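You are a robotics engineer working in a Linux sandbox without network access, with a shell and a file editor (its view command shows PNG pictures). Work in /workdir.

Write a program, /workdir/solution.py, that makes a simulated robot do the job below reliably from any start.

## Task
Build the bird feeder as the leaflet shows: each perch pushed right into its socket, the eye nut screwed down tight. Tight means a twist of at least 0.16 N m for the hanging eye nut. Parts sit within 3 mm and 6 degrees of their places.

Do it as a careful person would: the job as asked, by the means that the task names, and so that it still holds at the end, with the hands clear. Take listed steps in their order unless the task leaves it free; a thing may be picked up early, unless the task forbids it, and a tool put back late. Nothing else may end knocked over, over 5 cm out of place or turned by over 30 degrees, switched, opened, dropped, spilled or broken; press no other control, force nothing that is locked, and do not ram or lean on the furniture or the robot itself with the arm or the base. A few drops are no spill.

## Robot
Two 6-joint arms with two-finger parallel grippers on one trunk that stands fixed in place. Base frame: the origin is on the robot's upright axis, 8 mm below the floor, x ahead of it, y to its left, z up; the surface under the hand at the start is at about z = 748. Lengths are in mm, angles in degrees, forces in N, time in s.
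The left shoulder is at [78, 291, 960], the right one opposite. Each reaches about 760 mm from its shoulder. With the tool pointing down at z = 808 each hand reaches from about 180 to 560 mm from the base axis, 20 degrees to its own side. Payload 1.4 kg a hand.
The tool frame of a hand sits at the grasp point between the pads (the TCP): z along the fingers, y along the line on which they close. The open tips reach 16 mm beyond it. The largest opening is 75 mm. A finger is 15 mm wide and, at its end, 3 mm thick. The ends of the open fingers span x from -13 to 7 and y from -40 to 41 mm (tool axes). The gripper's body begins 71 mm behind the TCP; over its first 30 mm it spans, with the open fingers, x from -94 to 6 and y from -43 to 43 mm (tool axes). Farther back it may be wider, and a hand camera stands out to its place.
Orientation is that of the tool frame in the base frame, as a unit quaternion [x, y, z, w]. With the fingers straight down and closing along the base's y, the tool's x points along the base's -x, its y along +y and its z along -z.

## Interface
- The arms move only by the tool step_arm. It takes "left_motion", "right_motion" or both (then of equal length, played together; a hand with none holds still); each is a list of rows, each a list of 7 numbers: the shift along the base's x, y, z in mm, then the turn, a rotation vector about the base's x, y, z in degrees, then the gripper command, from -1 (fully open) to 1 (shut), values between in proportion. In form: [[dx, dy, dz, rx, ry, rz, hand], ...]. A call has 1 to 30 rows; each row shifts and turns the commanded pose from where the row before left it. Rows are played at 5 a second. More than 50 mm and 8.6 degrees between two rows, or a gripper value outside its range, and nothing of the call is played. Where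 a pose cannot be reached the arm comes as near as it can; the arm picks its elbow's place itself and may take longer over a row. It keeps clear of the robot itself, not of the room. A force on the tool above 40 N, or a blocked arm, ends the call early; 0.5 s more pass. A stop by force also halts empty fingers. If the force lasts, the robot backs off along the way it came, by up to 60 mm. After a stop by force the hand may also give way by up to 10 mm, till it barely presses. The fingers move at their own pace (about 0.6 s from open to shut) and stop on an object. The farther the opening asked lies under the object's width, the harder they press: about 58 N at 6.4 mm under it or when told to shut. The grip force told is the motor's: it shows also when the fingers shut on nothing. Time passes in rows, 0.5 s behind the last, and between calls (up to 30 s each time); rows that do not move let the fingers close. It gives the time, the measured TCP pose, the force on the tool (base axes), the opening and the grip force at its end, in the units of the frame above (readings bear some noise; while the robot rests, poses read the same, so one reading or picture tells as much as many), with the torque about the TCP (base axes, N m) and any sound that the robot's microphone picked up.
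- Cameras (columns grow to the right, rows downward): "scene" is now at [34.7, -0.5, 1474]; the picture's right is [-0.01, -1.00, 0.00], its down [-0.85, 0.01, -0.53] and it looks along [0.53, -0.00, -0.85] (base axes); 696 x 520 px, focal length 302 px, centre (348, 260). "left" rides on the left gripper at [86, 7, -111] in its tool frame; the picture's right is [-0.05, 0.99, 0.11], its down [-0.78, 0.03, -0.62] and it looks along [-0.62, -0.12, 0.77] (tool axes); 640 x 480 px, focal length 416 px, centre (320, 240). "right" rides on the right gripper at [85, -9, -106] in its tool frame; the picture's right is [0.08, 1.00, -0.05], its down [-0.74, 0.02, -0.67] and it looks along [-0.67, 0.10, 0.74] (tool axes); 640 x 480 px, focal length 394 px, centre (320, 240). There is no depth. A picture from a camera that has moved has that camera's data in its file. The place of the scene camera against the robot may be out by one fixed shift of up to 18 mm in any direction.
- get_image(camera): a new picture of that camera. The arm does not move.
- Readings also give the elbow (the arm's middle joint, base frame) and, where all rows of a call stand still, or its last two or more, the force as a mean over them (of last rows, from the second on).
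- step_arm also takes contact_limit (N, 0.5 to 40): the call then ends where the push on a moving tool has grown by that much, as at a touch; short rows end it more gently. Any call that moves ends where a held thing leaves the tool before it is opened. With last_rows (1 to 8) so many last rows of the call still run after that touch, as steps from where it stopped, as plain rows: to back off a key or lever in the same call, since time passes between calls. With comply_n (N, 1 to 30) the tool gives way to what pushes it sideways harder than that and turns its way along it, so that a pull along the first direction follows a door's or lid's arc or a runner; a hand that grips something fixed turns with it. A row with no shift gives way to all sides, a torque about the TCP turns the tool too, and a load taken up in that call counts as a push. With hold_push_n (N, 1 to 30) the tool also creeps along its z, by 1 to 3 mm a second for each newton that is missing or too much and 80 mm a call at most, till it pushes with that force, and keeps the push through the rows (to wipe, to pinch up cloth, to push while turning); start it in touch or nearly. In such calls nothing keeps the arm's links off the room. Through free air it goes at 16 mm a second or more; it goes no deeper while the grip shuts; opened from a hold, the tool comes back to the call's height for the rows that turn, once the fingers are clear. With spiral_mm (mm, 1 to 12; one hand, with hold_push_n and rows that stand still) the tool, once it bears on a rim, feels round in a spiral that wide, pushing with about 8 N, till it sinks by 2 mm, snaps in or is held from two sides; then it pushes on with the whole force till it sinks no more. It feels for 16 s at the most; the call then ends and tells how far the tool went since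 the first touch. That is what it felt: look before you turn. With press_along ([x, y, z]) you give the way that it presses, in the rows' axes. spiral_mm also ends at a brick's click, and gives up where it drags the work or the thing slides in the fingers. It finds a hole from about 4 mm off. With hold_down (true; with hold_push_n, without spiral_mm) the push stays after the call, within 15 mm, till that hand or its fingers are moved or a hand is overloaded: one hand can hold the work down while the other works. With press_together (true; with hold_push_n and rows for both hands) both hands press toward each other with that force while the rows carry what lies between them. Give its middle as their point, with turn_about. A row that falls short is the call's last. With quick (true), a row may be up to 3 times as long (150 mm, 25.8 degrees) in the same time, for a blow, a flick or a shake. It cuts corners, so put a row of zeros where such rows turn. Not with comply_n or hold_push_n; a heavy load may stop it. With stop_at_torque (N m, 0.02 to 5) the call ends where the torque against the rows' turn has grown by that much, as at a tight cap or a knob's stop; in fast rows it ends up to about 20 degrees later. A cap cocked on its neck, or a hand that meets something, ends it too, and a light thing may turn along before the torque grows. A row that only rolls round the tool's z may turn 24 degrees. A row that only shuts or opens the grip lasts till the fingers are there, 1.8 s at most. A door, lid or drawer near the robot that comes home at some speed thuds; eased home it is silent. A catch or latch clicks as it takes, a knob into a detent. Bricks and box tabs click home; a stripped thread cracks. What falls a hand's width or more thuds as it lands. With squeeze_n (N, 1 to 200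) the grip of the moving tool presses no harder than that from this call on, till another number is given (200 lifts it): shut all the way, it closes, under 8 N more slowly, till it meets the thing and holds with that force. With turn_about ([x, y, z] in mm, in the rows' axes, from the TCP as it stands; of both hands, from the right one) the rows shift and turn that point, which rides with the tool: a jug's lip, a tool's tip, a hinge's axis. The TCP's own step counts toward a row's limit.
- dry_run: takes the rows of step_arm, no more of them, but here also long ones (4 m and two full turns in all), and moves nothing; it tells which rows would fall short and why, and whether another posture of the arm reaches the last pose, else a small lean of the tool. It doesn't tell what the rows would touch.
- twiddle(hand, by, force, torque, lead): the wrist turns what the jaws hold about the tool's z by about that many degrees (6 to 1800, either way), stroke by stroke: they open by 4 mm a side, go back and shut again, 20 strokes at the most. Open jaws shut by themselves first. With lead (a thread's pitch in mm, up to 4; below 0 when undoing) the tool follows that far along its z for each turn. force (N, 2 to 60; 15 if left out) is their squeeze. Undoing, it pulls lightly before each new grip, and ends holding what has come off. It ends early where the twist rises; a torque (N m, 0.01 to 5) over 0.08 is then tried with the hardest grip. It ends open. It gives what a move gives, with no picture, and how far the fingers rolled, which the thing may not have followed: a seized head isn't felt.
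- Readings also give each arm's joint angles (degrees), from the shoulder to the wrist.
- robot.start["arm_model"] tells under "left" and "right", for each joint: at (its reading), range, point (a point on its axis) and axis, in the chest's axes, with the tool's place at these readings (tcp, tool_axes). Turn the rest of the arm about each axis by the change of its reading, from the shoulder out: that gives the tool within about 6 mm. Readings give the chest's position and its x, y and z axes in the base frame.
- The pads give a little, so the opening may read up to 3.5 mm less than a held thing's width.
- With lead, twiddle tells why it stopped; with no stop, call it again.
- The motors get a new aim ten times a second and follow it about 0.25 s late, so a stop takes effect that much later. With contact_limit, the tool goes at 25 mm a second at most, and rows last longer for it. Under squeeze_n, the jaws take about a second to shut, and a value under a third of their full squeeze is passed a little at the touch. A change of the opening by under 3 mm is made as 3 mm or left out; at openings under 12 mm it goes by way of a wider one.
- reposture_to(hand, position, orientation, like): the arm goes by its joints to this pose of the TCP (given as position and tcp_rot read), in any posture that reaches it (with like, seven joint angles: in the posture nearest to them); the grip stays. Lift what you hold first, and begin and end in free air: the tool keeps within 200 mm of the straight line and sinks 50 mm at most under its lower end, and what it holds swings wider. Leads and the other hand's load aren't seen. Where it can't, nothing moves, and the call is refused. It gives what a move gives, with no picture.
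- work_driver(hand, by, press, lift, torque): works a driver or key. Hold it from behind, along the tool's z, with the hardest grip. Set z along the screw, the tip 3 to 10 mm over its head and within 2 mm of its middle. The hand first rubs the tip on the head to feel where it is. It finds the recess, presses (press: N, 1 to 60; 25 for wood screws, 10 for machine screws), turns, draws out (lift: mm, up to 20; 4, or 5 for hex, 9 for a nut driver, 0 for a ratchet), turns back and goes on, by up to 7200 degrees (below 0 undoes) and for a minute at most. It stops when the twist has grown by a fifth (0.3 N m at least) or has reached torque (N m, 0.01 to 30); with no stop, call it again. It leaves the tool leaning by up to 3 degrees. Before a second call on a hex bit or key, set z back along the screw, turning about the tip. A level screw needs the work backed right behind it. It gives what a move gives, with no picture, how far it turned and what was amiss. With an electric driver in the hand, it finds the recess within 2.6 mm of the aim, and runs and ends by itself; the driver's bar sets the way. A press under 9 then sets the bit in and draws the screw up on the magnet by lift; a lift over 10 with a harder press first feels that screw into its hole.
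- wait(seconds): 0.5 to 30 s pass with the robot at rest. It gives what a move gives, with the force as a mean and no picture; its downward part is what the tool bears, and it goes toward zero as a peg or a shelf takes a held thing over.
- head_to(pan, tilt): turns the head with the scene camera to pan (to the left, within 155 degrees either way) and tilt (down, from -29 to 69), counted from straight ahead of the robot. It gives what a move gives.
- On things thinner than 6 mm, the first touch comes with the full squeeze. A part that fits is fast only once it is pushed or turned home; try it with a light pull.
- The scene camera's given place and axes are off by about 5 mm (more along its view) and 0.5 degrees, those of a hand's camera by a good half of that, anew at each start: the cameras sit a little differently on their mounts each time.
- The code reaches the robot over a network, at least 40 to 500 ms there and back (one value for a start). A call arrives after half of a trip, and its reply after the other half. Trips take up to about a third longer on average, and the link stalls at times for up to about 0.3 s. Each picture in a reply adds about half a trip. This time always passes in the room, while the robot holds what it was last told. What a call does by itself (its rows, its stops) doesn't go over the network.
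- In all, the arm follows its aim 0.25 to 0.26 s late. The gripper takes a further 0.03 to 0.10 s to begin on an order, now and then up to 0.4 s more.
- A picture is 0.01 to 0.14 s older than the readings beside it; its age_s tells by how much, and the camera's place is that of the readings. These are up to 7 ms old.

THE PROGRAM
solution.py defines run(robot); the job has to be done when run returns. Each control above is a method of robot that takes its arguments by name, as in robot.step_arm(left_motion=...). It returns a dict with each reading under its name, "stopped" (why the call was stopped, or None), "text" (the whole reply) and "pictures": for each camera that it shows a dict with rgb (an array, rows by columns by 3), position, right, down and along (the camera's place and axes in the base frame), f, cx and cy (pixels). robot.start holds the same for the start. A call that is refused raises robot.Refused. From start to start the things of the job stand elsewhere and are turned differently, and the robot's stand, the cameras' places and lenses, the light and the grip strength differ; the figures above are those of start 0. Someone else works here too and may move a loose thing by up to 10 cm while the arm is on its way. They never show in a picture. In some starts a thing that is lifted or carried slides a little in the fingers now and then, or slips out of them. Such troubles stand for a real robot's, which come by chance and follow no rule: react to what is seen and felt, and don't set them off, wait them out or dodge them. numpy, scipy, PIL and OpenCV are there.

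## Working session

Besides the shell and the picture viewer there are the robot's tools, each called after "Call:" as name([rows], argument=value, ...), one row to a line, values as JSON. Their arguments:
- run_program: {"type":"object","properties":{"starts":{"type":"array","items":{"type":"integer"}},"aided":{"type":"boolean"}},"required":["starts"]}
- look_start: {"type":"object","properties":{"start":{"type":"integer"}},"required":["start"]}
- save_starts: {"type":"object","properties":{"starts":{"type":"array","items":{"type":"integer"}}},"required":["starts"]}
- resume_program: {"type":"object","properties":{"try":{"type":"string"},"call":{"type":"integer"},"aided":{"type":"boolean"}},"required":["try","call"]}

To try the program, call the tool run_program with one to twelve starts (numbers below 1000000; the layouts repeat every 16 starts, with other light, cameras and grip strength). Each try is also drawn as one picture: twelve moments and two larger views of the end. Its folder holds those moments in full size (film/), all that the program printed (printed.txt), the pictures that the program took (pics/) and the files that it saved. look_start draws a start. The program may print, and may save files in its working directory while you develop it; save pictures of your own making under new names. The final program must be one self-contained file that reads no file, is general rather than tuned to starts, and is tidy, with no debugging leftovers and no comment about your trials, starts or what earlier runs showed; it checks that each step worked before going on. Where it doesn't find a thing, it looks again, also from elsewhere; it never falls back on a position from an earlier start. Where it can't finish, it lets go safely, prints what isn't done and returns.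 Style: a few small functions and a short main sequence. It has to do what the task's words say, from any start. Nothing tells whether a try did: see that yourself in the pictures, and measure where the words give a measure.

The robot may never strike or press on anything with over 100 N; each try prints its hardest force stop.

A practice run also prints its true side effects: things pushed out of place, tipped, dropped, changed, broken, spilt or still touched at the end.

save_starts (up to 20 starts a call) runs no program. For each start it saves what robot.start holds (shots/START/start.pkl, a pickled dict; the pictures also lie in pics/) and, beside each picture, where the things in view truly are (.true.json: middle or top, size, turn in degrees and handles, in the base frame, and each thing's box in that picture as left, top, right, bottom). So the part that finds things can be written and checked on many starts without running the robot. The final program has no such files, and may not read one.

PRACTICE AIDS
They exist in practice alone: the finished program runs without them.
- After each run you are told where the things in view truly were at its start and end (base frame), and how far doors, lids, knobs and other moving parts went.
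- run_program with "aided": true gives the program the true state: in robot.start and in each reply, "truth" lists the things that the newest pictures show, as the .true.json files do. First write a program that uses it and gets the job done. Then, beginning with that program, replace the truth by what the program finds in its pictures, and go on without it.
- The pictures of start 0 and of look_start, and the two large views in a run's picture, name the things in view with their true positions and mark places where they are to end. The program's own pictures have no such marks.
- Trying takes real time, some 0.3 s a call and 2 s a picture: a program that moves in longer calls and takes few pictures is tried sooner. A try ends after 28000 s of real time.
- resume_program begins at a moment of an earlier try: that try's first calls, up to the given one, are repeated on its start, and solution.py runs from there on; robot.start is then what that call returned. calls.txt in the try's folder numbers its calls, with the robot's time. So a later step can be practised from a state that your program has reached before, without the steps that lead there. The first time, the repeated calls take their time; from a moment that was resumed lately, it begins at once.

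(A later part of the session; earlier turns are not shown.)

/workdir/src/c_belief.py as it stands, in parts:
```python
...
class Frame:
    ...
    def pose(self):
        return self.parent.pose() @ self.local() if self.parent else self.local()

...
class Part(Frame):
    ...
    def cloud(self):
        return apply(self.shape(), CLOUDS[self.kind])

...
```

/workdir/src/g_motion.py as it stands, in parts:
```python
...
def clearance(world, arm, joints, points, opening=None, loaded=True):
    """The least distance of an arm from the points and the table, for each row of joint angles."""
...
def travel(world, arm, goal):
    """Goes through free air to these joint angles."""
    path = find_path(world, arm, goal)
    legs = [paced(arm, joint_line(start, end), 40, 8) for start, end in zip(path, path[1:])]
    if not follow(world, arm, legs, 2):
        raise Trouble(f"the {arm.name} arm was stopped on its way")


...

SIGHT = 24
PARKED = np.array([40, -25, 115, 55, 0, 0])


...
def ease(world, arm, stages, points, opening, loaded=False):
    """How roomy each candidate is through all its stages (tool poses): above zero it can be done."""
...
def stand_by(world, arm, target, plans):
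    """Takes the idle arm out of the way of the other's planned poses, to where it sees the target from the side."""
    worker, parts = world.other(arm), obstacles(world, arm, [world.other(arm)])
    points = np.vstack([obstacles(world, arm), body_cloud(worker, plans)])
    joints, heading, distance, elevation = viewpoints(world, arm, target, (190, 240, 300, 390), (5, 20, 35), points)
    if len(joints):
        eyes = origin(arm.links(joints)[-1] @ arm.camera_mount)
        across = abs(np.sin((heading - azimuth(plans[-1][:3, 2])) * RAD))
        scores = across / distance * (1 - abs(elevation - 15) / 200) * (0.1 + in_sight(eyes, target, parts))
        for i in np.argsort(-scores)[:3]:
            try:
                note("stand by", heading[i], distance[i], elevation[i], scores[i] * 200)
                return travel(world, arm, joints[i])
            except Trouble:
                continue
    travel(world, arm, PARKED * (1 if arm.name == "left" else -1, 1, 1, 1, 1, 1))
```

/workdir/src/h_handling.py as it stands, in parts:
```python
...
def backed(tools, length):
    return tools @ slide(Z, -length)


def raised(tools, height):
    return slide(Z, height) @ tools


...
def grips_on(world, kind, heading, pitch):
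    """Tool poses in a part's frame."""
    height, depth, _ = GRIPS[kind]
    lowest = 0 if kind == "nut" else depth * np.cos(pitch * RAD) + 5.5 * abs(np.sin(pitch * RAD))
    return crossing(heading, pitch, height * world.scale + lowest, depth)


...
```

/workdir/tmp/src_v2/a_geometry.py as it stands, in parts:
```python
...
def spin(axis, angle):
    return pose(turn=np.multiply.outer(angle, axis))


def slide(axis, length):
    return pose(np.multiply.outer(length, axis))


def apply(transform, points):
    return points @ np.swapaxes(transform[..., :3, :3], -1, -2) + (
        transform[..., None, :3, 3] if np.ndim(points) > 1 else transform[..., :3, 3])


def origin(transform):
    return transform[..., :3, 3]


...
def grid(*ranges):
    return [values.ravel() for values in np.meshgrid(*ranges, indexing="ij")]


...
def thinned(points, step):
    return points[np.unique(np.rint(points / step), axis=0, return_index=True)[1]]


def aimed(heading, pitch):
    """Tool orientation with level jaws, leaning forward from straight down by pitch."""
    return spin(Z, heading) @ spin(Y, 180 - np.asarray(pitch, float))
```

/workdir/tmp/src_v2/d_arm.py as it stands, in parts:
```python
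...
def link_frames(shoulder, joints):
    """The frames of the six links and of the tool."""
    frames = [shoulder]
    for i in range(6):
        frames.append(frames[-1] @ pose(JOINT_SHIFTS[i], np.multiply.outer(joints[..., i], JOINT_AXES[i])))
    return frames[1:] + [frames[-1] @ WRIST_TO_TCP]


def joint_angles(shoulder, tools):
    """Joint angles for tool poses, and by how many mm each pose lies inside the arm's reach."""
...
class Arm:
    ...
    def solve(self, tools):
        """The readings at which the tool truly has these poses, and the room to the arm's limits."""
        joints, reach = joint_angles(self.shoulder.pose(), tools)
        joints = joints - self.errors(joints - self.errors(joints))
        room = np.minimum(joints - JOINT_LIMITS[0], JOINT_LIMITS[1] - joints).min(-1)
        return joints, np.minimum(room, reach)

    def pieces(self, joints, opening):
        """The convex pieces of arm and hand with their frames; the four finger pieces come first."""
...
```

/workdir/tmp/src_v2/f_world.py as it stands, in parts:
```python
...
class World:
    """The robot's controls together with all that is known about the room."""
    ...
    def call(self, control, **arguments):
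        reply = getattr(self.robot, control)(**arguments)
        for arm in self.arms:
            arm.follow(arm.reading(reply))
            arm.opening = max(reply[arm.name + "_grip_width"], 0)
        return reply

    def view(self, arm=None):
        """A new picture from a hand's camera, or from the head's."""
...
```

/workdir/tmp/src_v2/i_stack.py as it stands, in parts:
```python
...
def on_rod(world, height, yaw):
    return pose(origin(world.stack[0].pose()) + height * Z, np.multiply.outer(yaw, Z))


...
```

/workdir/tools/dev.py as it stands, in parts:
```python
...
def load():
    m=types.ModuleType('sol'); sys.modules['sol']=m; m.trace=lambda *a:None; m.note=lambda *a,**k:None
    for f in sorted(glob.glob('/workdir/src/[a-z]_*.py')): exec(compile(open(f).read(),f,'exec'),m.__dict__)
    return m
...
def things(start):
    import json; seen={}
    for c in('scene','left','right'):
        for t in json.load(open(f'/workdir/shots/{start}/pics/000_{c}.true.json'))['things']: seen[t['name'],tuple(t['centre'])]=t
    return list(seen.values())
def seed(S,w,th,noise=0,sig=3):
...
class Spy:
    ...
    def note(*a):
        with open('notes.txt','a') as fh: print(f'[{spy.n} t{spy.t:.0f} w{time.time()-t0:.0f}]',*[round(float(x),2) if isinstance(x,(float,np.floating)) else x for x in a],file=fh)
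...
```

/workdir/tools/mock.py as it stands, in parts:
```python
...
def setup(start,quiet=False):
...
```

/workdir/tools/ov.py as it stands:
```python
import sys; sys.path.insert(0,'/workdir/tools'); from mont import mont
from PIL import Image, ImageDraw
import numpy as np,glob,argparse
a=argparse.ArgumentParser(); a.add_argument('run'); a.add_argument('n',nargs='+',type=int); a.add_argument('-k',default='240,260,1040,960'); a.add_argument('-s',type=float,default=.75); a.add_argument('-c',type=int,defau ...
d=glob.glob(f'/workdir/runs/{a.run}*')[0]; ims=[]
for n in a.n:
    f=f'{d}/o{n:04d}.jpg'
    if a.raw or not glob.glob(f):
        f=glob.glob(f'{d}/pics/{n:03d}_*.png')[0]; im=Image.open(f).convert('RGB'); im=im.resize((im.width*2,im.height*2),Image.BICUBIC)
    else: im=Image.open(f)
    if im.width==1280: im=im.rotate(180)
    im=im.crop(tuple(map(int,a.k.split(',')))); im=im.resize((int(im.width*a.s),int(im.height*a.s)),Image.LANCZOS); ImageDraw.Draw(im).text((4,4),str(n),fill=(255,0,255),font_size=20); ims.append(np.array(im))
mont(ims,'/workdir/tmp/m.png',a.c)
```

```bash
cd /workdir; grep -v -e CHECK runs/026_start3/notes.txt | sed 's/np.float64//g; s/\[\] //; s/None//' | cut -c1-200
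```

```text
[467 t622 w6] gripped 1 hand 19.92 F [-0.5, 1.6, -0.1] T [0.08, -0.12, 0.03] w 5.8 [([529.0, 53.0, 877.0], 100.0), ([529.0, 53.0, 1017.0], 21.0)] 
[469 t623 w12] pressed 1 hand 19.91 F [2.1, -0.9, 14.1] T [0.12, -0.16, -0.09] w 5.8 [([529.0, 53.0, 877.0], 100.0), ([529.0, 53.0, 1017.0], 21.0)] 
[470 t624 w16] 14 0 hand 13.61 F [3.7, -2.7, 13.0] T [0.1, 0.19, 0.08] w 5.8 [([529.0, 53.0, 877.0], 100.0), ([529.0, 53.0, 1016.0], 14.0)] 
[472 t625 w20] 8 1 hand 7.8 F [3.5, -3.6, 13.1] T [0.23, 0.0, 0.12] w 5.8 [([529.0, 53.0, 877.0], 100.0), ([529.0, 53.0, 1016.0], 8.0)] 
[473 t626 w23] 2 0 hand 1.84 F [2.9, -3.1, 13.7] T [0.18, 0.06, 0.09] w 5.8 [([529.0, 53.0, 877.0], 100.0), ([529.0, 53.0, 1016.0], 2.0)] 
[475 t627 w27] -4 1 hand -4.42 F [4.2, -3.3, 12.1] T [0.12, -0.04, 0.1] w 5.8 [([529.0, 53.0, 877.0], 100.0), ([529.0, 53.0, 1016.0], -4.0)] 
[476 t628 w31] -10 0 hand -10.39 F [5.1, -4.8, 13.5] T [0.29, 0.1, 0.15] w 5.8 [([529.0, 53.0, 877.0], 100.0), ([529.0, 53.0, 1016.0], -10.0)] 
[478 t629 w35] -16 1 hand -16.16 F [4.1, -4.1, 13.2] T [0.23, 0.03, 0.08] w 5.8 [([529.0, 53.0, 877.0], 100.0), ([529.0, 53.0, 1016.0], -16.0)] 
[479 t631 w39] -22 0 hand -22.01 F [3.3, -3.3, 12.4] T [0.06, -0.08, 0.15] w 5.8 [([529.0, 53.0, 877.0], 100.0), ([529.0, 53.0, 1016.0], -22.0)] 
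[481 t632 w43] -28 1 hand -27.96 F [3.5, -3.3, 12.0] T [-0.02, -0.21, 0.13] w 5.8 [([529.0, 53.0, 877.0], 100.0), ([529.0, 53.0, 1016.0], -28.0)] 
[482 t633 w47] -34 0 hand -33.92 F [-3.2, 0.1, 13.0] T [-0.07, -0.34, 0.16] w 5.8 [([529.0, 53.0, 877.0], 100.0), ([529.0, 53.0, 1016.0], -33.0)] 
[484 t634 w52] -40 1 hand -40.3 F [-0.6, -2.6, 13.0] T [0.05, -0.22, 0.25] w 5.8 [([529.0, 53.0, 877.0], 100.0), ([529.0, 53.0, 1016.0], -40.0)] 
[485 t635 w55] -46 0 hand -45.99 F [-4.2, -0.4, 13.8] T [-0.01, -0.38, 0.18] w 5.8 [([529.0, 53.0, 877.0], 100.0), ([529.0, 53.0, 1016.0], -45.0)] 
[487 t636 w60] -52 1 hand -52.17 F [-3.1, -1.4, 12.1] T [-0.04, -0.3, 0.16] w 5.8 [([529.0, 53.0, 877.0], 100.0), ([529.0, 53.0, 1016.0], -51.0)] 
[488 t637 w63] -58 0 hand -57.81 F [-5.0, 0.9, 11.7] T [-0.25, -0.5, 0.29] w 5.8 [([529.0, 53.0, 877.0], 100.0), ([529.0, 53.0, 1016.0], -57.0)] 
[490 t638 w67] -64 1 hand -63.94 F [-5.6, 0.6, 11.7] T [-0.25, -0.47, 0.34] w 6.0 [([529.0, 53.0, 877.0], 100.0), ([529.0, 53.0, 1016.0], -63.0)] 
[491 t639 w71] -70 0 hand -69.45 F [-3.7, -2.6, 12.8] T [0.2, -0.14, 0.34] w 6.0 [([529.0, 53.0, 877.0], 100.0), ([529.0, 53.0, 1016.0], -68.0)] 
[492 t640 w75] eased 0 hand -69.89 F [-0.1, -0.7, 0.2] T [0.06, -0.19, 0.18] w 6.0 [([529.0, 53.0, 877.0], 100.0), ([529.0, 53.0, 1016.0], -69.0)] 
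[494 t642 w78]   look left roof:0.82/0 nut:0.54/2
[495 t642 w79] open 1 hand -69.98 F [1.4, -0.8, 0.0] T [-0.04, -0.05, -0.01] w 50.2 [([529.0, 53.0, 877.0], 100.0), ([529.0, 53.0, 1016.0], -69.0)] 
[498 t646 w84] gripped 1 hand 20.78 F [-0.6, 2.6, -0.7] T [0.16, 0.11, -0.05] w 31.2 [([529.0, 53.0, 877.0], 100.0), ([529.0, 53.0, 1016.0], -69.0)] 
[500 t648 w89] pressed 1 hand 20.42 F [4.4, -2.5, 14.0] T [0.14, 0.11, -0.02] w 31.2 [([529.0, 53.0, 877.0], 100.0), ([529.0, 53.0, 1016.0], -69.0)] 
[501 t649 w92] 15.0 0 hand 15.16 F [6.7, -5.0, 12.6] T [0.06, 0.04, 0.42] w 31.0 [([529.0, 53.0, 877.0], 100.0), ([529.0, 53.0, 1016.0], -71.0)] 
[503 t650 w96] 9.0 1 hand 9.02 F [2.5, -3.4, 11.7] T [-0.22, -0.06, 0.24] w 30.5 [([529.0, 53.0, 877.0], 100.0), ([529.0, 53.0, 1016.0], -71.0)] 
[504 t651 w98] 3.0 0 hand 2.59 F [3.0, -2.1, 11.7] T [-0.33, -0.04, 0.11] w 30.0 [([529.0, 53.0, 877.0], 100.0), ([529.0, 53.0, 1016.0], -71.0)] 
[506 t652 w102] -3.0 1 hand -3.94 F [5.6, -4.6, 12.2] T [-0.14, 0.07, 0.14] w 29.2 [([527.0, 51.0, 877.0], 98.0), ([527.0, 51.0, 1016.0], -73.0)] 
[507 t654 w106] eased 0 hand -4.14 F [-3.5, 0.6, 0.3] T [0.03, -0.01, 0.14] w 29.2 [([527.0, 51.0, 877.0], 97.0), ([527.0, 51.0, 1016.0], -73.0)] 
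[509 t655 w110]   look left roof:0.88/1 nut:0.53/7
[510 t655 w110] open 1 hand -4.18 F [1.3, -0.6, 0.4] T [0.02, -0.01, 0.0] w 50.2 [([527.0, 51.0, 877.0], 97.0), ([527.0, 51.0, 1016.0], -73.0)] 
[513 t660 w115] gripped 1 hand 16.72 F [-0.4, 1.5, 0.3] T [0.15, 0.12, 0.02] w 31.8 [([526.0, 51.0, 877.0], 97.0), ([526.0, 51.0, 1016.0], -74.0)] 
[515 t662 w122] pressed 1 hand 16.75 F [3.3, -2.3, 23.6] T [0.07, 0.11, -0.06] w 31.8 [([526.0, 51.0, 877.0], 97.0), ([526.0, 51.0, 1016.0], -74.0)] 
[516 t663 w125] 11.0 0 hand 11.22 F [4.4, -4.2, 21.4] T [-0.07, 0.03, 0.38] w 31.2 [([526.0, 51.0, 877.0], 97.0), ([526.0, 51.0, 1016.0], -74.0)] 
[518 t664 w128] 5.0 1 hand 4.98 F [6.0, -3.5, 22.5] T [-0.07, 0.1, 0.23] w 30.5 [([526.0, 51.0, 877.0], 97.0), ([526.0, 51.0, 1016.0], -74.0)] 
[519 t665 w131] -1.0 0 hand -1.46 F [6.8, -4.3, 20.0] T [-0.16, 0.06, 0.11] w 29.8 [([526.0, 51.0, 877.0], 97.0), ([526.0, 51.0, 1016.0], -74.0)] 
[520 t668 w138] eased 0 hand -1.83 F [-3.9, 3.0, -0.4] T [-0.09, -0.02, -0.12] w 29.5 [([526.0, 51.0, 877.0], 97.0), ([526.0, 51.0, 1016.0], -74.0)] 
[522 t669 w141]   look left roof:0.79/1 nut:0.55/2
[523 t669 w141] open 1 hand -1.91 F [-1.2, 0.5, 0.7] T [-0.11, -0.08, -0.02] w 49.5 [([526.0, 51.0, 877.0], 97.0), ([526.0, 51.0, 1016.0], -74.0)] 
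```

```bash
cd /workdir
for d in runs/007_* runs/017_*; do echo $d; ls -l --time-style=full-iso $d $d/pics | awk '{print $7,$9}' | sort | sed -n '4,5p;$p'; done; tail -2 runs/017_*/notes.txt | cut -c1-100; nproc; ps aux --sort=-%cpu | head -5 | cut -c1-200
```

```text
runs/007_start10
 
 
03:42:53.276096643 film
runs/007_start3
 
 
03:42:42.536096250 film
runs/007_start4
 
 
03:42:55.292096717 film
runs/017_start3
 
 
04:57:36.592260505 film
runs/017_start4
 
 
04:57:56.640261237 film
2
USER       PID %CPU %MEM    VSZ   RSS TTY      STAT START   TIME COMMAND
root         1  0.2  0.3  65132 13388 ?        S<Ll 03:14   0:29 /process_api --firecracker-init --addr 0.0.0.0:2024 --max-ws-buffer-size 32768 --block-local-connections --log-vsock-port 5002 --contro
root      3427  0.2  0.0      0     0 ?        I    05:23   0:06 [kdamond.0]
root      3586  0.0  0.0      0     0 ?        I    05:44   0:00 [kworker/1:0-events]tail: option used in invalid context -- 2
```

```bash
cd /workdir; for d in runs/007_* runs/017_*; do echo $d; find $d -type f -printf '%TT %P\n' | sort | sed -n '1,2p;$p'; tail -n 1 $d/calls.txt | cut -c1-100; done
```

```text
runs/007_start10
00:00:00.0000000000 calls.txt
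00:00:00.0000000000 film.png
03:42:47.8320964440 log.pkl
92 151.5 s step_arm
runs/007_start3
00:00:00.0000000000 calls.txt
00:00:00.0000000000 film.png
03:42:37.0160960490 log.pkl
92 140.6 s step_arm
runs/007_start4
00:00:00.0000000000 calls.txt
00:00:00.0000000000 film.png
03:42:50.0040965230 log.pkl
92 158.4 s step_arm
runs/017_start3
00:00:00.0000000000 calls.txt
00:00:00.0000000000 film.png
04:57:28.2893646400 servo.pkl
198 309.4 s step_arm
runs/017_start4
00:00:00.0000000000 calls.txt
00:00:00.0000000000 film.png
04:57:48.2067190330 servo.pkl
198 341.9 s step_arm
```

```bash
cd /workdir; python - <<'E'
import sys; sys.path.insert(0,'tools'); import dev,numpy as np
for k in range(16):
    th=dev.things(k); print(k,[(t['name'],t['centre'],t['size'],t['yaw']) for t in th if t['name'] not in dev.KIND and t['name']!='perch rest'], sum(t['name']=='wooden perch' for t in th), len(th))
E
python tools/ov.py 019 99 101 105 -raw -c 3 -s 0.6 -k 140,160,1140,960
```

```text
0 [] 4 14
1 [] 4 14
2 [] 4 14
3 [] 4 14
4 [] 4 14
5 [] 4 14
6 [] 4 14
7 [] 4 14
8 [] 4 14
9 [] 4 14
10 [] 4 14
11 [] 4 14
12 [] 4 14
13 [] 4 14
14 [] 4 14
15 [] 4 14Traceback (most recent call last):
  File "/workdir/tools/ov.py", line 9, in <module>
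    f=glob.glob(f'{d}/pics/{n:03d}_*.png')[0]; im=Image.open(f).convert('RGB'); im=im.resize((im.width*2,im.height*2),Image.BICUBIC)
      ~~~~~~~~~~~~~~~~~~~~~~~~~~~~~~~~~~~~^^^
IndexError: list index out of range
```

View /workdir/tmp/m.png

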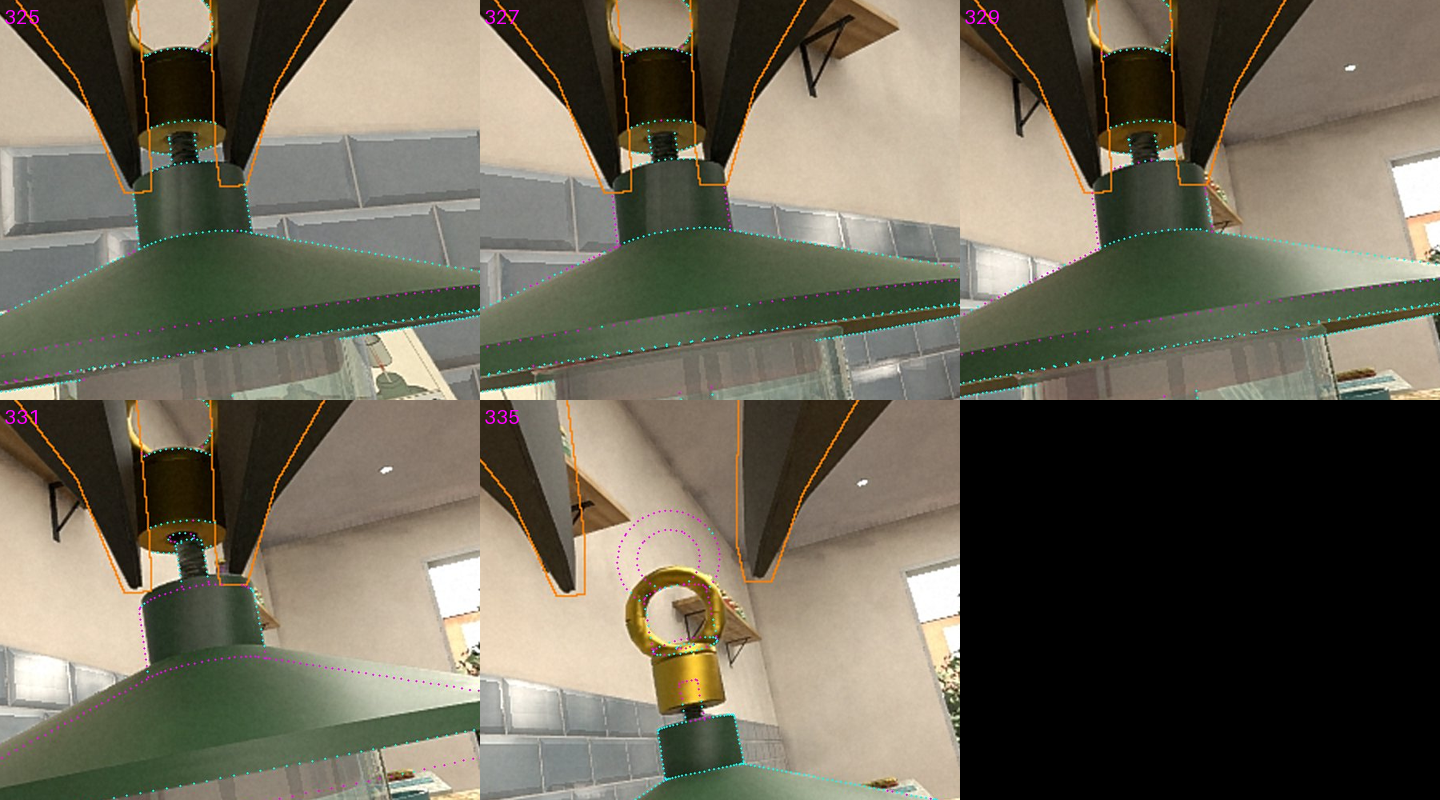

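```bash
cd /workdir; ls runs/019_start3/pics | head -8 | tr '\n' ' '; python tools/ov.py 019 99 101 105 108 125 135 -c 3 -s 0.65; grep -n "" runs/019_start3/notes.txt | cut -c1-150 | head -20
```

```text
117_right.json 117_right.png 121_right.json 121_right.png 123_right.json 123_right.png 128_right.json 128_right.png 1:[96 t0 w0] stand by -50 300 5 0.04
2:[99 t128 w5]   look right base:0.83/1 ring:0.68/9 ring:0.64/3 tube:0.70/6 tube:0.44/1 nut:0.62/12 perch:0.98/9 perch:0.99/2 perch:0.99/1 perch:0.98/
3:[101 t130 w7]   look right perch:0.98/2
4:[102 t132 w8] grasp err [-1.17  0.89 -1.24 -0.18  0.3  -0.02]
5:[103 t133 w9] grip 7.0 [-1.37  0.17 -1.33 -0.11  0.22 -0.04]
6:[105 t135 w11]   look right perch:0.85/2
7:[105 t135 w11] in hand True [ 0.89 -1.66  0.56  0.13 -0.    0.62]
8:[107 t138 w14]   look right base:0.82/24 ring:0.77/6 perch:0.91/1
9:[108 t138 w15]   look left base:0.82/1 ring:0.90/1 perch:0.98/6
10:[108 t138 w15] line up 0 gap 12.78 [  7.07   0.59 -22.92] False
11:[109 t140 w17] line up 0 gap 7.62 [ 0.38  0.03 -2.73] False
12:[110 t141 w17] line up 0 gap 11.3 [-1.08 -0.09  0.04] False
13:[111 t142 w18] line up 0 gap 8.03 [-0.78 -0.06  3.2 ] False
14:[112 t143 w19] line up 0 gap 4.09 [-0.15 -0.01  2.29] False
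15:[113 t144 w20] line up 0 gap 0.72 [-2.27 -0.19 -0.54] False
16:[114 t145 w21] line up 0 gap 5.47 [-3.54 -0.29 -3.67] False
17:[115 t146 w22] line up 0 gap 7.58 [-0.89 -0.07 -2.39] False
18:[116 t147 w23] line up 0 gap 10.36 [-3.17 -0.26 -2.64] False
19:[117 t148 w24] line up 0 gap 13.84 [1.77 0.15 1.47] False
20:[118 t149 w25] line up 0 gap 7.3 [-1.65 -0.14  0.92] False
```

View /workdir/tmp/m.png

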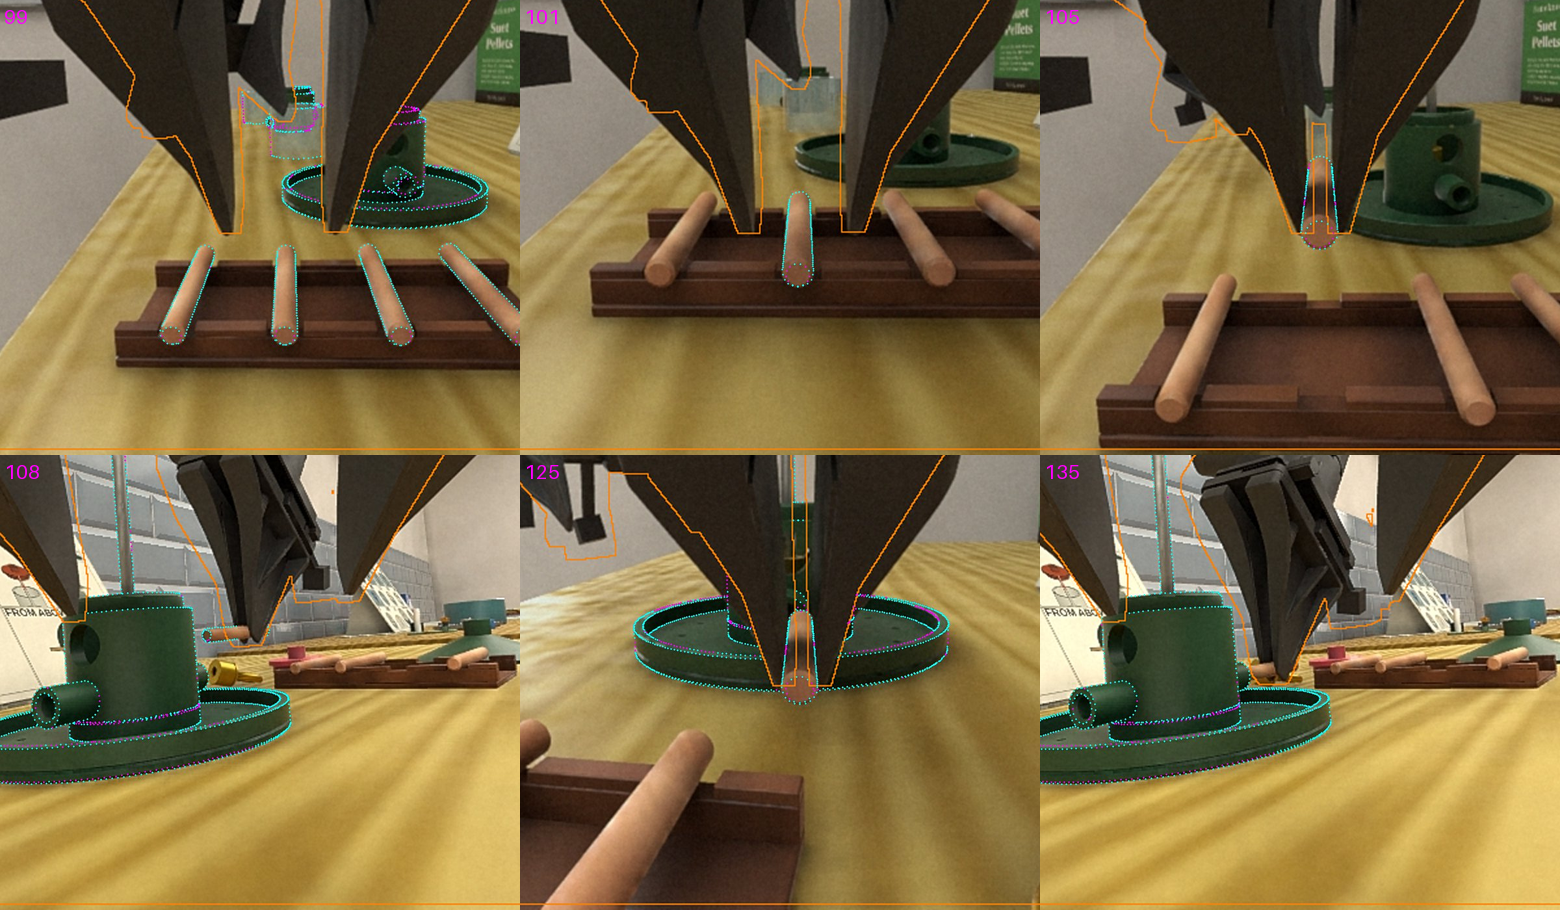

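```bash
cd /workdir; cat > tools/study.py <<'E'
import sys,pickle,time; sys.path.insert(0,'/workdir/tools'); import dev,mock,numpy as np
np.set_printoptions(suppress=True,linewidth=220,precision=1)
def world(k):
    S,m=mock.setup(k); w=S.World(m); m.w=w; th=dev.things(k)
    b=[t for t in th if t['name']=='feeder base'][0]; w.belief.mean[w.growth]=b['size'][2]/247-1; w.belief.mean[w.table.index[2]]=b['foot_top_z'][0]-745
    dev.seed(S,w,th); rest=[t for t in th if t['name']=='perch rest'][0]
    w.fixtures=np.vstack([S.PLATFORM,S.apply(S.pose(rest['centre'],rest['yaw']*S.Z),S.box(np.linspace(-32,32,5),np.linspace(-78,78,11),[7]))])
    return S,w
if __name__=='__main__':
  for k in map(int,sys.argv[1:]):
    S,w=world(k); globals().update({a:b for a,b in S.__dict__.items() if not a.startswith('__')}); base=w.all('base')[0]; s=w.scale; w.stack=[base]
    print('==',k,origin(base.pose()),[round(norm((origin(base.pose())-origin(a.mount))[:2])) for a in w.arms])
    AZ=np.arange(-180,180,10)
    print('az     ',''.join(f'{a:<6}' for a in AZ[::3]))
    for loose in (0,1):
      pts=np.vstack([w.fixtures,base.cloud()]+[p.cloud() for p in w.parts if loose and p.kind in('tube','lid','roof','nut','perch')])
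      for arm in w.arms:
        for name,betas,rhos in (('F1',(30,40),np.arange(-60,61,15)),('F2',(0,-10),(-60,-45,45,60))):
          row=[]
          for az in AZ:
            ok=[]
            for h in (4.7,99.3):
              b,r=grid(betas,rhos); ring=on_rod(w,h*s,az); P=np.vstack([pts,apply(ring,CLOUDS['ring']*s)])
              g=(pose((-16*s,0,0))@aimed(0,b)@slide(Z,5.5-16)) if name=='F1' else pose((-16*s,0,0))@aimed(180,b)@slide(Z,5.5-16)
              seat=ring@pose((63.2*s,0,15.7*s))@spin(Z,180)@spin(X,r)
              st=[seat@g,seat@slide(X,-30)@g,raised(seat@slide(X,-30)@g,25),backed(seat@g,50)]
              ok.append((ease(w,arm,st,P,18)>0).sum())
            row.append(min(ok))
          print(loose,arm.name[0],name,''.join('. ' if v==0 else f'{min(v,9)} ' for v in row))
        h,p=grid(AZ,(40,48,56)); row=[]
        for z in (4.7,99.3):
            t=on_rod(w,z*s,0)@grips_on(w,'ring',h+180,p); row.append((ease(w,arm,[t,backed(t,70)],pts,75).reshape(36,3)>0).sum(1))
        print(loose,arm.name[0],'H ',''.join('. ' if v==0 else f'{v} ' for v in np.min(row,0)))
E
time python tools/study.py 3 4 7 9 14
```

```text
== 3 [528.  56. 748.] [528, 588]
az      -180  -150  -120  -90   -60   -30   0     30    60    90    120   150   
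0 l F1 9 9 9 9 9 8 4 . . . . . . . . . . . . . . . . . 1 8 8 9 9 9 9 9 9 9 9 9 
0 l F2 . . 1 4 4 4 4 3 2 2 1 . . . . . . . . . 1 3 4 4 4 4 4 4 3 . . . . . . . 
0 l H  1 1 1 1 1 . . . . . . . . . . . . . . . . . . . . . . 1 1 1 1 1 1 1 1 1 
0 r F1 9 9 9 9 9 9 9 9 9 9 8 8 6 2 . . . . . . . . . . . . . . . . . 5 6 8 9 9 
0 r F2 . . . . . . . . . 1 2 2 2 4 4 2 . . . . . . . . . . . . 1 3 4 4 4 4 4 1 
0 r H  1 1 1 1 1 1 1 1 1 1 . . . . . . . . . . . . . . . . . . . . . . . . 1 1 
1 l F1 9 9 9 9 9 8 4 . . . . . . . . . . . . . . . . . 1 4 5 5 9 9 9 9 9 9 9 9 
1 l F2 . . 1 4 4 4 4 3 2 2 1 . . . . . . . . . 1 3 3 2 2 . . . 1 . . . . . . . 
1 l H  1 1 1 1 1 . . . . . . . . . . . . . . . . . . . . . . 1 . . 1 1 1 1 1 1 
1 r F1 9 9 9 9 9 9 9 9 9 9 8 7 5 2 . . . . . . . . . . . . . . . . . 5 6 8 9 9 
1 r F2 . . . . . . . . . 1 2 2 2 3 2 2 . . . . . . . . . . . . 1 3 4 4 4 4 4 1 
1 r H  1 1 1 1 1 1 1 1 1 1 . . . . . . . . . . . . . . . . . . . . . . . . 1 1 
== 4 [366. 108. 742.] [361, 510]
az      -180  -150  -120  -90   -60   -30   0     30    60    90    120   150   
0 l F1 . . . . 1 3 . . . . . . . . . . . . . . . . . . 1 5 9 9 9 9 9 9 6 . . . 
0 l F2 . . . . . . . . . . 2 2 2 1 . . 1 2 4 4 4 4 4 4 3 2 . . . . . . . . . . 
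0 l H  . . . 1 1 . . . . . . . . . . . . . . . . . . . . . 1 1 1 1 1 1 . . . . 
0 r F1 . . . . 7 9 9 9 9 9 9 9 9 8 4 . . . . . . . . . . . . . . . . . . . . . 
0 r F2 . . . . . . . . . . . 2 2 2 4 4 4 4 3 1 . . . . . . . . . . . . . . . . 
0 r H  . . . 1 1 1 1 1 1 1 1 1 1 . . . . . . . . . . . . . . . . . . . . . . . 
1 l F1 . . . . 1 3 . . . . . . . . . . . . . . . . . . 1 5 4 7 9 9 9 8 6 . . . 
1 l F2 . . . . . . . . . . 2 2 2 1 . . 1 2 4 4 4 4 2 . . 1 . . . . . . . . . . 
1 l H  . . . 1 1 . . . . . . . . . . . . . . . . . . . . . 1 1 1 1 1 1 . . . . 
1 r F1 . . . . 6 9 9 9 9 9 9 9 9 8 4 . . . . . . . . . . . . . . . . . . . . . 
1 r F2 . . . . . . . . . . . 2 2 2 4 4 3 2 1 1 . . . . . . . . . . . . . . . . 
1 r H  . . . 1 1 1 1 1 1 1 1 1 1 . . . . . . . . . . . . . . . . . . . . . . . 
== 7 [ 504. -155.  740.] [636, 467]
az      -180  -150  -120  -90   -60   -30   0     30    60    90    120   150   
0 l F1 9 8 6 6 4 2 . . . . . . . . . . . . . . . . 2 4 6 7 8 9 9 9 9 9 9 9 9 9 
0 l F2 1 4 4 4 4 3 . . . . . . . . . . . . . . . 2 4 4 4 4 3 . . . . . . . . . 
0 l H  1 . . . . . . . . . . . . . . . . . . . . . . . . . . 1 1 1 1 1 1 1 1 1 
0 r F1 9 9 9 9 9 9 9 9 9 9 8 . . . . . . . . . . . . . . . . . . 4 8 9 9 9 9 9 
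0 r F2 . . . . . . . 1 2 2 2 3 4 4 4 3 1 . . . . . . . 2 4 4 4 4 4 3 3 3 . . . 
0 r H  1 1 1 1 1 1 1 1 1 1 . . . . . . . . . . . . . . . . . . . . 1 1 1 1 1 1 
1 l F1 9 8 6 6 4 2 . . . . . . . . . . . . . . . . 2 3 4 5 4 3 6 9 9 9 9 9 9 9 
1 l F2 1 4 4 4 4 3 . . . . . . . . . . . . . . . 2 4 2 2 . . . . . . . . . . . 
1 l H  1 . . . . . . . . . . . . . . . . . . . . . . . . . . 1 1 1 1 1 1 1 1 1 
1 r F1 9 9 9 9 9 9 9 9 9 8 8 . . . . . . . . . . . . . . . . . . 4 8 9 9 9 9 9 
1 r F2 . . . . . . . 1 2 2 2 3 4 1 . 2 1 . . . . . . . 1 . . 4 4 4 3 3 3 . . . 
1 r H  1 1 1 1 1 1 1 1 1 1 . . . . . . . . . . . . . . . . . . . . 1 1 1 1 1 1 
== 9 [607. -66. 747.] [658, 595]
az      -180  -150  -120  -90   -60   -30   0     30    60    90    120   150   
0 l F1 9 8 7 6 6 4 1 . . . . . . . . . . . . . . . . 1 4 4 6 7 8 9 9 9 9 9 9 9 
0 l F2 . . 3 4 4 4 2 1 . . . . . . . . . . . . . . 1 2 4 4 4 4 1 . . . . . . . 
0 l H  1 . . . . . . . . . . . . . . . . . . . . . . . . . . . . 1 1 1 1 1 1 1 
0 r F1 9 9 9 9 9 9 9 9 9 8 6 5 1 . . . . . . . . . . . . . . . . 2 6 7 8 9 9 9 
0 r F2 . . . . . . . . 4 4 4 4 4 3 1 . . . . . . . . . . . . 2 4 4 4 4 4 3 . . 
0 r H  1 1 1 1 1 1 1 1 1 . . . . . . . . . . . . . . . . . . . . . . . . 1 1 1 
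1 l F1 8 8 7 6 6 2 1 . . . . . . . . . . . . . . . . 1 4 4 6 7 7 8 8 9 9 9 9 8 
1 l F2 . . 3 3 1 2 2 . . . . . . . . . . . . . . . 1 2 4 4 4 3 . . . . . . . . 
1 l H  1 . . . . . . . . . . . . . . . . . . . . . . . . . . . . 1 1 1 1 1 1 1 
1 r F1 9 9 9 9 9 9 9 9 9 8 6 4 . . . . . . . . . . . . . . . . . 2 2 2 4 9 9 9 
1 r F2 . . . . . . . . 4 3 1 . 2 3 1 . . . . . . . . . . . . 2 2 2 . 1 4 3 . . 
1 r H  1 1 1 1 1 1 1 1 1 . . . . . . . . . . . . . . . . . . . . . . . . 1 1 1 
== 14 [490. 263. 744.] [432, 708]
az      -180  -150  -120  -90   -60   -30   0     30    60    90    120   150   
0 l F1 9 9 9 9 9 9 9 9 4 . . . . . . . . . . . . . . . . . . 4 9 9 9 9 9 9 9 9 
0 l F2 . . . . . 2 2 2 3 4 4 4 4 4 2 . . . . . . 2 4 4 4 4 4 4 2 2 2 . . . . . 
0 l H  1 1 1 1 1 1 1 1 . . . . . . . . . . . . . . . . . . . . 1 1 1 1 1 1 1 1 
0 r F1 6 6 7 7 7 8 7 8 7 7 6 6 4 3 1 . . . . . . . . . . . . . . . . . . 1 3 4 
0 r F2 3 . . . . . . . . . 1 4 4 4 2 . . . . . . . . . . . . . . . . . . 2 4 4 
0 r H  . . . . . . . . . . . . . . . . . . . . . . . . . . . . . . . . . . . . 
1 l F1 9 9 9 9 9 9 9 9 4 . . . . . . . . . . . . . . . . . . 4 8 8 4 6 9 9 9 9 
1 l F2 . . . . . 2 2 2 3 3 4 4 3 . . . . . . . . 2 4 4 4 4 2 2 . . 2 . . . . . 
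1 l H  1 1 1 1 1 1 1 1 . . . . . . . . . . . . . . . . . . . . 1 1 1 1 1 1 1 1 
1 r F1 6 6 7 7 7 8 7 8 7 7 6 6 4 3 . . . . . . . . . . . . . . . . . . . 1 3 4 
1 r F2 3 . . . . . . . . . 1 4 3 . . . . . . . . . . . . . . . . . . . . 2 4 4 
1 r H  . . . . . . . . . . . . . . . . . . . . . . . . . . . . . . . . . . . . 
real	0m32.046s
user	0m30.636s
sys	0m0.160s
```

```bash
cd /workdir; cat > tools/study2.py <<'E'
import sys; sys.path.insert(0,'/workdir/tools'); from study import *
def grips(fam,b): return pose((-16*s,0,0))@aimed(0 if fam==1 else 180,b)@slide(Z,5.5-16)
FAM={1:((30,40,48),np.arange(-75,76,15)),2:((0,-10,10),(-75,-60,-45,45,60,75))}
def pickable(arm,fam,b):
    n=0
    for p in w.all('perch'):
        e,r=grid((0,180),(-30,-15,0,15,30)); t=p.pose()@spin(Z,e)@spin(X,r)@grips(fam,b)
        pts=np.vstack([PLATFORM]+[q.cloud() for q in w.all('perch') if q is not p])
        n+=(ease(w,arm,[t,backed(t,60),raised(t,40)],pts,20)>0).any()
    return n
def socket(c,az,arm,fam,ok):
    other=w.other(arm); res=[]
    for h in (4.7,99.3):
        ring=pose(c+h*s*Z,az*Z); rod=apply(pose(c),CLOUDS['base']*s); P=np.vstack([w.fixtures,rod,apply(ring,CLOUDS['ring']*s)])
        b,r=grid(*FAM[fam]); k=np.isin(b,ok); b,r=b[k],r[k]
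        if not len(b): return 0
        g=grips(fam,b); seat=ring@pose((63.2*s,0,15.7*s))@spin(Z,180)@spin(X,r)
        st=[seat@g,seat@slide(X,-30)@g,raised(seat@slide(X,-30)@g,25),backed(seat@g,50)]
        sc=ease(w,arm,st,P,18)
        if sc.max()<=0: return 0
        key=(other.name,h,tuple(c))
        if key not in H:
            hh,p=grid(HEADINGS,(52,58,64)); t=pose(c+h*s*Z)@grips_on(w,'ring',hh,p); e=ease(w,other,[t,backed(t,70)],np.vstack([w.fixtures,rod]),75); H[key]=t[e>0],e[e>0]
        t,e=H[key]
        if not len(t): return 0
        best=0; q=other.solve(t)[0]
        for i in np.argsort(-sc)[:6]:
            if sc[i]<=best: break
            cl=np.vstack([apply(f,hl.cloud).reshape(-1,3) for hl,f in arm.pieces(arm.solve(np.array([x[i] for x in st]))[0],18)]+[apply(seat[i]@slide(X,-d),CLOUDS['perch']) for d in (0,30)])
            best=max(best,min(sc[i],np.minimum(e,clearance(w,other,q,thinned(cl,8),58)).max()))
        res.append(best)
    return min(res)
for k in map(int,sys.argv[1:]):
    S,w=world(k); globals().update({a:b for a,b in S.__dict__.items() if not a.startswith('__')}); base=w.all('base')[0]; s=w.scale; H={}
    c=origin(base.pose()); print('==',k,c,[round(norm((c-origin(a.mount))[:2])) for a in w.arms],'az 90..260 | +180')
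    for arm in w.arms:
        for fam in (1,2):
            n={b:pickable(arm,fam,b) for b in FAM[fam][0]}; ok=[b for b in n if n[b]>=2]
            row=[socket(c,az,arm,fam,ok) for az in np.arange(0,360,10)]
            f=lambda r:''.join('.' if v<=0 else str(min(int(v),9)) for v in r)
            print(arm.name[0],fam,f(row[:18]),f(row[18:]),list(map(int,n.values())))
E
(python tools/study2.py 0 1 2 3 4 5 6 7 > tmp/s1.txt & python tools/study2.py 8 9 10 11 12 13 14 15 > tmp/s2.txt; wait); cat tmp/s1.txt tmp/s2.txt | sed 's/az 90.*//'
```

```text
== 0 [489.  36. 748.] [504, 545] 
l 1 ......478888888887 777.232........... [4, 4, 4]
l 2 4555555554........ ..245555451....... [4, 4, 4]
r 1 .............14557 77777888888652.... [3, 3, 3]
r 2 0.......0455555542 .........345555555 [4, 4, 4]
== 1 [434.  95. 743.] [426, 544] 
l 1 ......067787777765 32.220............ [4, 4, 4]
l 2 55554444443....... ...14444420......4 [4, 4, 4]
r 1 ..............21.2 335777878777551... [4, 4, 4]
r 2 4..........4444441 ..........34445555 [4, 4, 4]
== 2 [492. 113. 739.] [471, 598] 
l 1 .......77788865441 1................. [4, 4, 4]
l 2 4555555444........ ...11............. [3, 1, 4]
r 1 .............12556 667777754243.1.... [4, 4, 4]
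r 2 ..........24555543 ..........02..5554 [4, 4, 4]
== 3 [528.  56. 748.] [528, 588] 
l 1 ......258889998877 7777.42........... [4, 4, 4]
l 2 .456555554........ ...0545553........ [1, 0, 2]
r 1 .............24677 77888888888752.... [4, 4, 4]
r 2 .........455555552 .........35555565. [4, 4, 4]
== 4 [366. 108. 742.] [361, 510] 
l 1 ......077777764... .................. [4, 4, 4]
l 2 55554443.......... ...............455 [4, 2, 4]
r 1 .................. ....47878778774... [4, 4, 4]
r 2 553............... ...........3444555 [4, 4, 4]
== 5 [ 456. -102.  736.] [564, 443] 
l 1 ....15688888977766 54632............. [3, 4, 4]
l 2 .................. .................. [0, 0, 0]
r 1 ............006787 688888431345...... [4, 4, 4]
r 2 51......25555553.. ..........10455555 [4, 4, 4]
== 6 [468. 106. 744.] [452, 576] 
l 1 .......77787877777 74432............. [4, 4, 4]
l 2 4555554444........ ....44...0........ [0, 0, 3]
r 1 ..............2434 687787878777531... [4, 4, 4]
r 2 1.........44454444 ..........44445554 [4, 4, 4]
== 7 [ 504. -155.  740.] [636, 467] 
l 1 ....22467787878776 443321............ [2, 3, 4]
l 2 .................. .................. [0, 0, 0]
r 1 ...........1..1213 267777877762...... [4, 4, 4]
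r 2 ..........44444... .......34444555554 [4, 4, 4]
== 8 [ 534. -105.  748.] [623, 513] 
l 1 .....2567888888877 777332............ [4, 4, 4]
l 2 .................. .................. [0, 0, 1]
r 1 ...........1342777 777777777775...... [4, 4, 4]
r 2 ..........455553.. ........4555655653 [4, 4, 4]
== 9 [607. -66. 747.] [658, 595] 
l 1 .....2335688887776 5544322........... [4, 4, 4]
l 2 .................. .................. [0, 0, 0]
r 1 ...........02.0.14 4567777776520..... [4, 4, 4]
r 2 ............4443.. ........34555554.. [4, 4, 4]
== 10 [495. 115. 749.] [473, 601] 
l 1 .......57786532222 2222..1........... [4, 4, 4]
l 2 35554444444....... ...02222.......... [4, 0, 4]
r 1 .............12433 687787864432430... [4, 4, 4]
r 2 ..........04444443 ..........1.445543 [4, 4, 4]
== 11 [592.  36. 731.] [594, 629] 
l 1 ......136688777766 54413121.......... [4, 4, 4]
l 2 ...4555444........ ....4421.......... [0, 0, 4]
r 1 ............233545 66766777766431.... [4, 4, 4]
r 2 ..........1555443. .........4455554.. [4, 4, 4]
== 12 [472. -67. 745.] [552, 473] 
l 1 .....5688888988888 777631............ [4, 4, 4]
l 2 .................. .................. [0, 0, 0]
r 1 .............06777 7888886452230..... [4, 4, 4]
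r 2 5.......455555550. ........0..13.3556 [4, 4, 4]
== 13 [470.  15. 750.] [499, 517] 
l 1 ......588888988888 7777.2............ [4, 4, 4]
l 2 565555555......... ...55533553....... [1, 0, 4]
r 1 .............23777 78888888888851.... [4, 4, 4]
r 2 4.......355555554. .........455555556 [4, 4, 4]
== 14 [490. 263. 744.] [432, 708] 
l 1 .........466666545 2................. [4, 4, 4]
l 2 .555555544430..... .....00........... [4, 4, 4]
r 1 ...............234 567777777664421... [4, 4, 4]
r 2 ..............4544 4.........244544.. [4, 4, 4]
== 15 [578. 270. 745.] [519, 770] 
l 1 .................. .................. [4, 4, 4]
l 2 .................. .................. [4, 0, 4]
r 1 ................23 4466747554432..... [4, 4, 2]
r 2 ................55 2.........352..... [4, 4, 4]
```

```bash
cd /workdir
python - <<'E'
import sys; sys.path.insert(0,'/workdir/tools'); import dev,numpy as np
np.set_printoptions(suppress=True,linewidth=220,precision=0)
S=dev.load(); globals().update(S.__dict__)
M=pose((60,300,960))
for z in (1040,1065,1090):
  for p in (-15,0,10,20,30):
    r=np.arange(150,520,25); T=pose(np.c_[60+r,300+0*r,z+0*r])@aimed(0,p); j,reach=joint_angles(M,T); room=np.minimum(np.minimum(j-JOINT_LIMITS[0],JOINT_LIMITS[1]-j).min(-1),reach)
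    print(z,p,r[room>2], j[room>2][-1] if (room>2).any() else '')
print(link_frames(M,PARKED)[-1][:3,2:].T)
E
```

```text
1040 -15 [] 
1040 0 [] 
1040 10 [150 175 200 225 250 275 300 325 350] [ 0. 20. 66. 84.  0.  0.]
1040 20 [150 175 200 225 250 275 300 325 350 375 400 425 450] [ 0. 38. 38. 83.  0.  0.]
1040 30 [150 175 200 225 250 275 300 325 350 375 400 425 450 475 500] [ 0. 40. 38. 72.  0.  0.]
1065 -15 [] 
1065 0 [] 
1065 10 [] 
1065 20 [150 175 200 225 250 275 300 325 350 375 400] [ 0. 25. 54. 81.  0.  0.]
1065 30 [150 175 200 225 250 275 300 325 350 375 400 425 450 475] [ 0. 35. 41. 74.  0.  0.]
1090 -15 [] 
1090 0 [] 
1090 10 [] 
1090 20 [200 225 250 275 300 325 350 375] [ 0. 21. 53. 86.  0.  0.]
1090 30 [150 175 200 225 250 275 300 325 350 375 400 425 450] [ 0. 30. 42. 78.  0.  0.]
[[   0.    0.   -1.]
 [ 256.  464. 1037.]]
```

```bash
cd /workdir; python - <<'E'
p='src/g_motion.py'; s=open(p).read()
s=s.replace('''SIGHT = 24
PARKED = np.array([40, -25, 115, 55, 0, 0])
''','''def hover(world, arm, outward=95, radius=220):
    """Takes a hand above everything on the table; by default off to its side, where it hides nothing."""
    heading = outward if arm.name == "left" else -outward
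    tool = arm.mount @ spin(Z, heading) @ pose((radius, 0, 105)) @ aimed(0, 20)
    travel(world, arm, joint_angles(arm.mount, tool)[0])


SIGHT = 24
''')
s=s.replace('''    travel(world, arm, PARKED * (1 if arm.name == "left" else -1, 1, 1, 1, 1, 1))''','''    hover(world, arm)''')
open(p,'w').write(s)
E
cat > exp.py <<'E'
def experiment(robot):
    w=World(robot)
    for arm in w.arms: hover(w,arm)
    for pan in (0,28,-28):
        w.call('head_to',pan=pan,tilt=56); w.view()
    for arm in w.arms:
        for o,r in [(50, 220), (45, 370), (5, 370), (-28, 370), (-35, 220), (10, 220)]:
            hover(w,arm,o,r); w.view(arm)
        hover(w,arm)
    note('done')
E
python tools/mock.py 3
```

```text
[34 t42 w1] done
```

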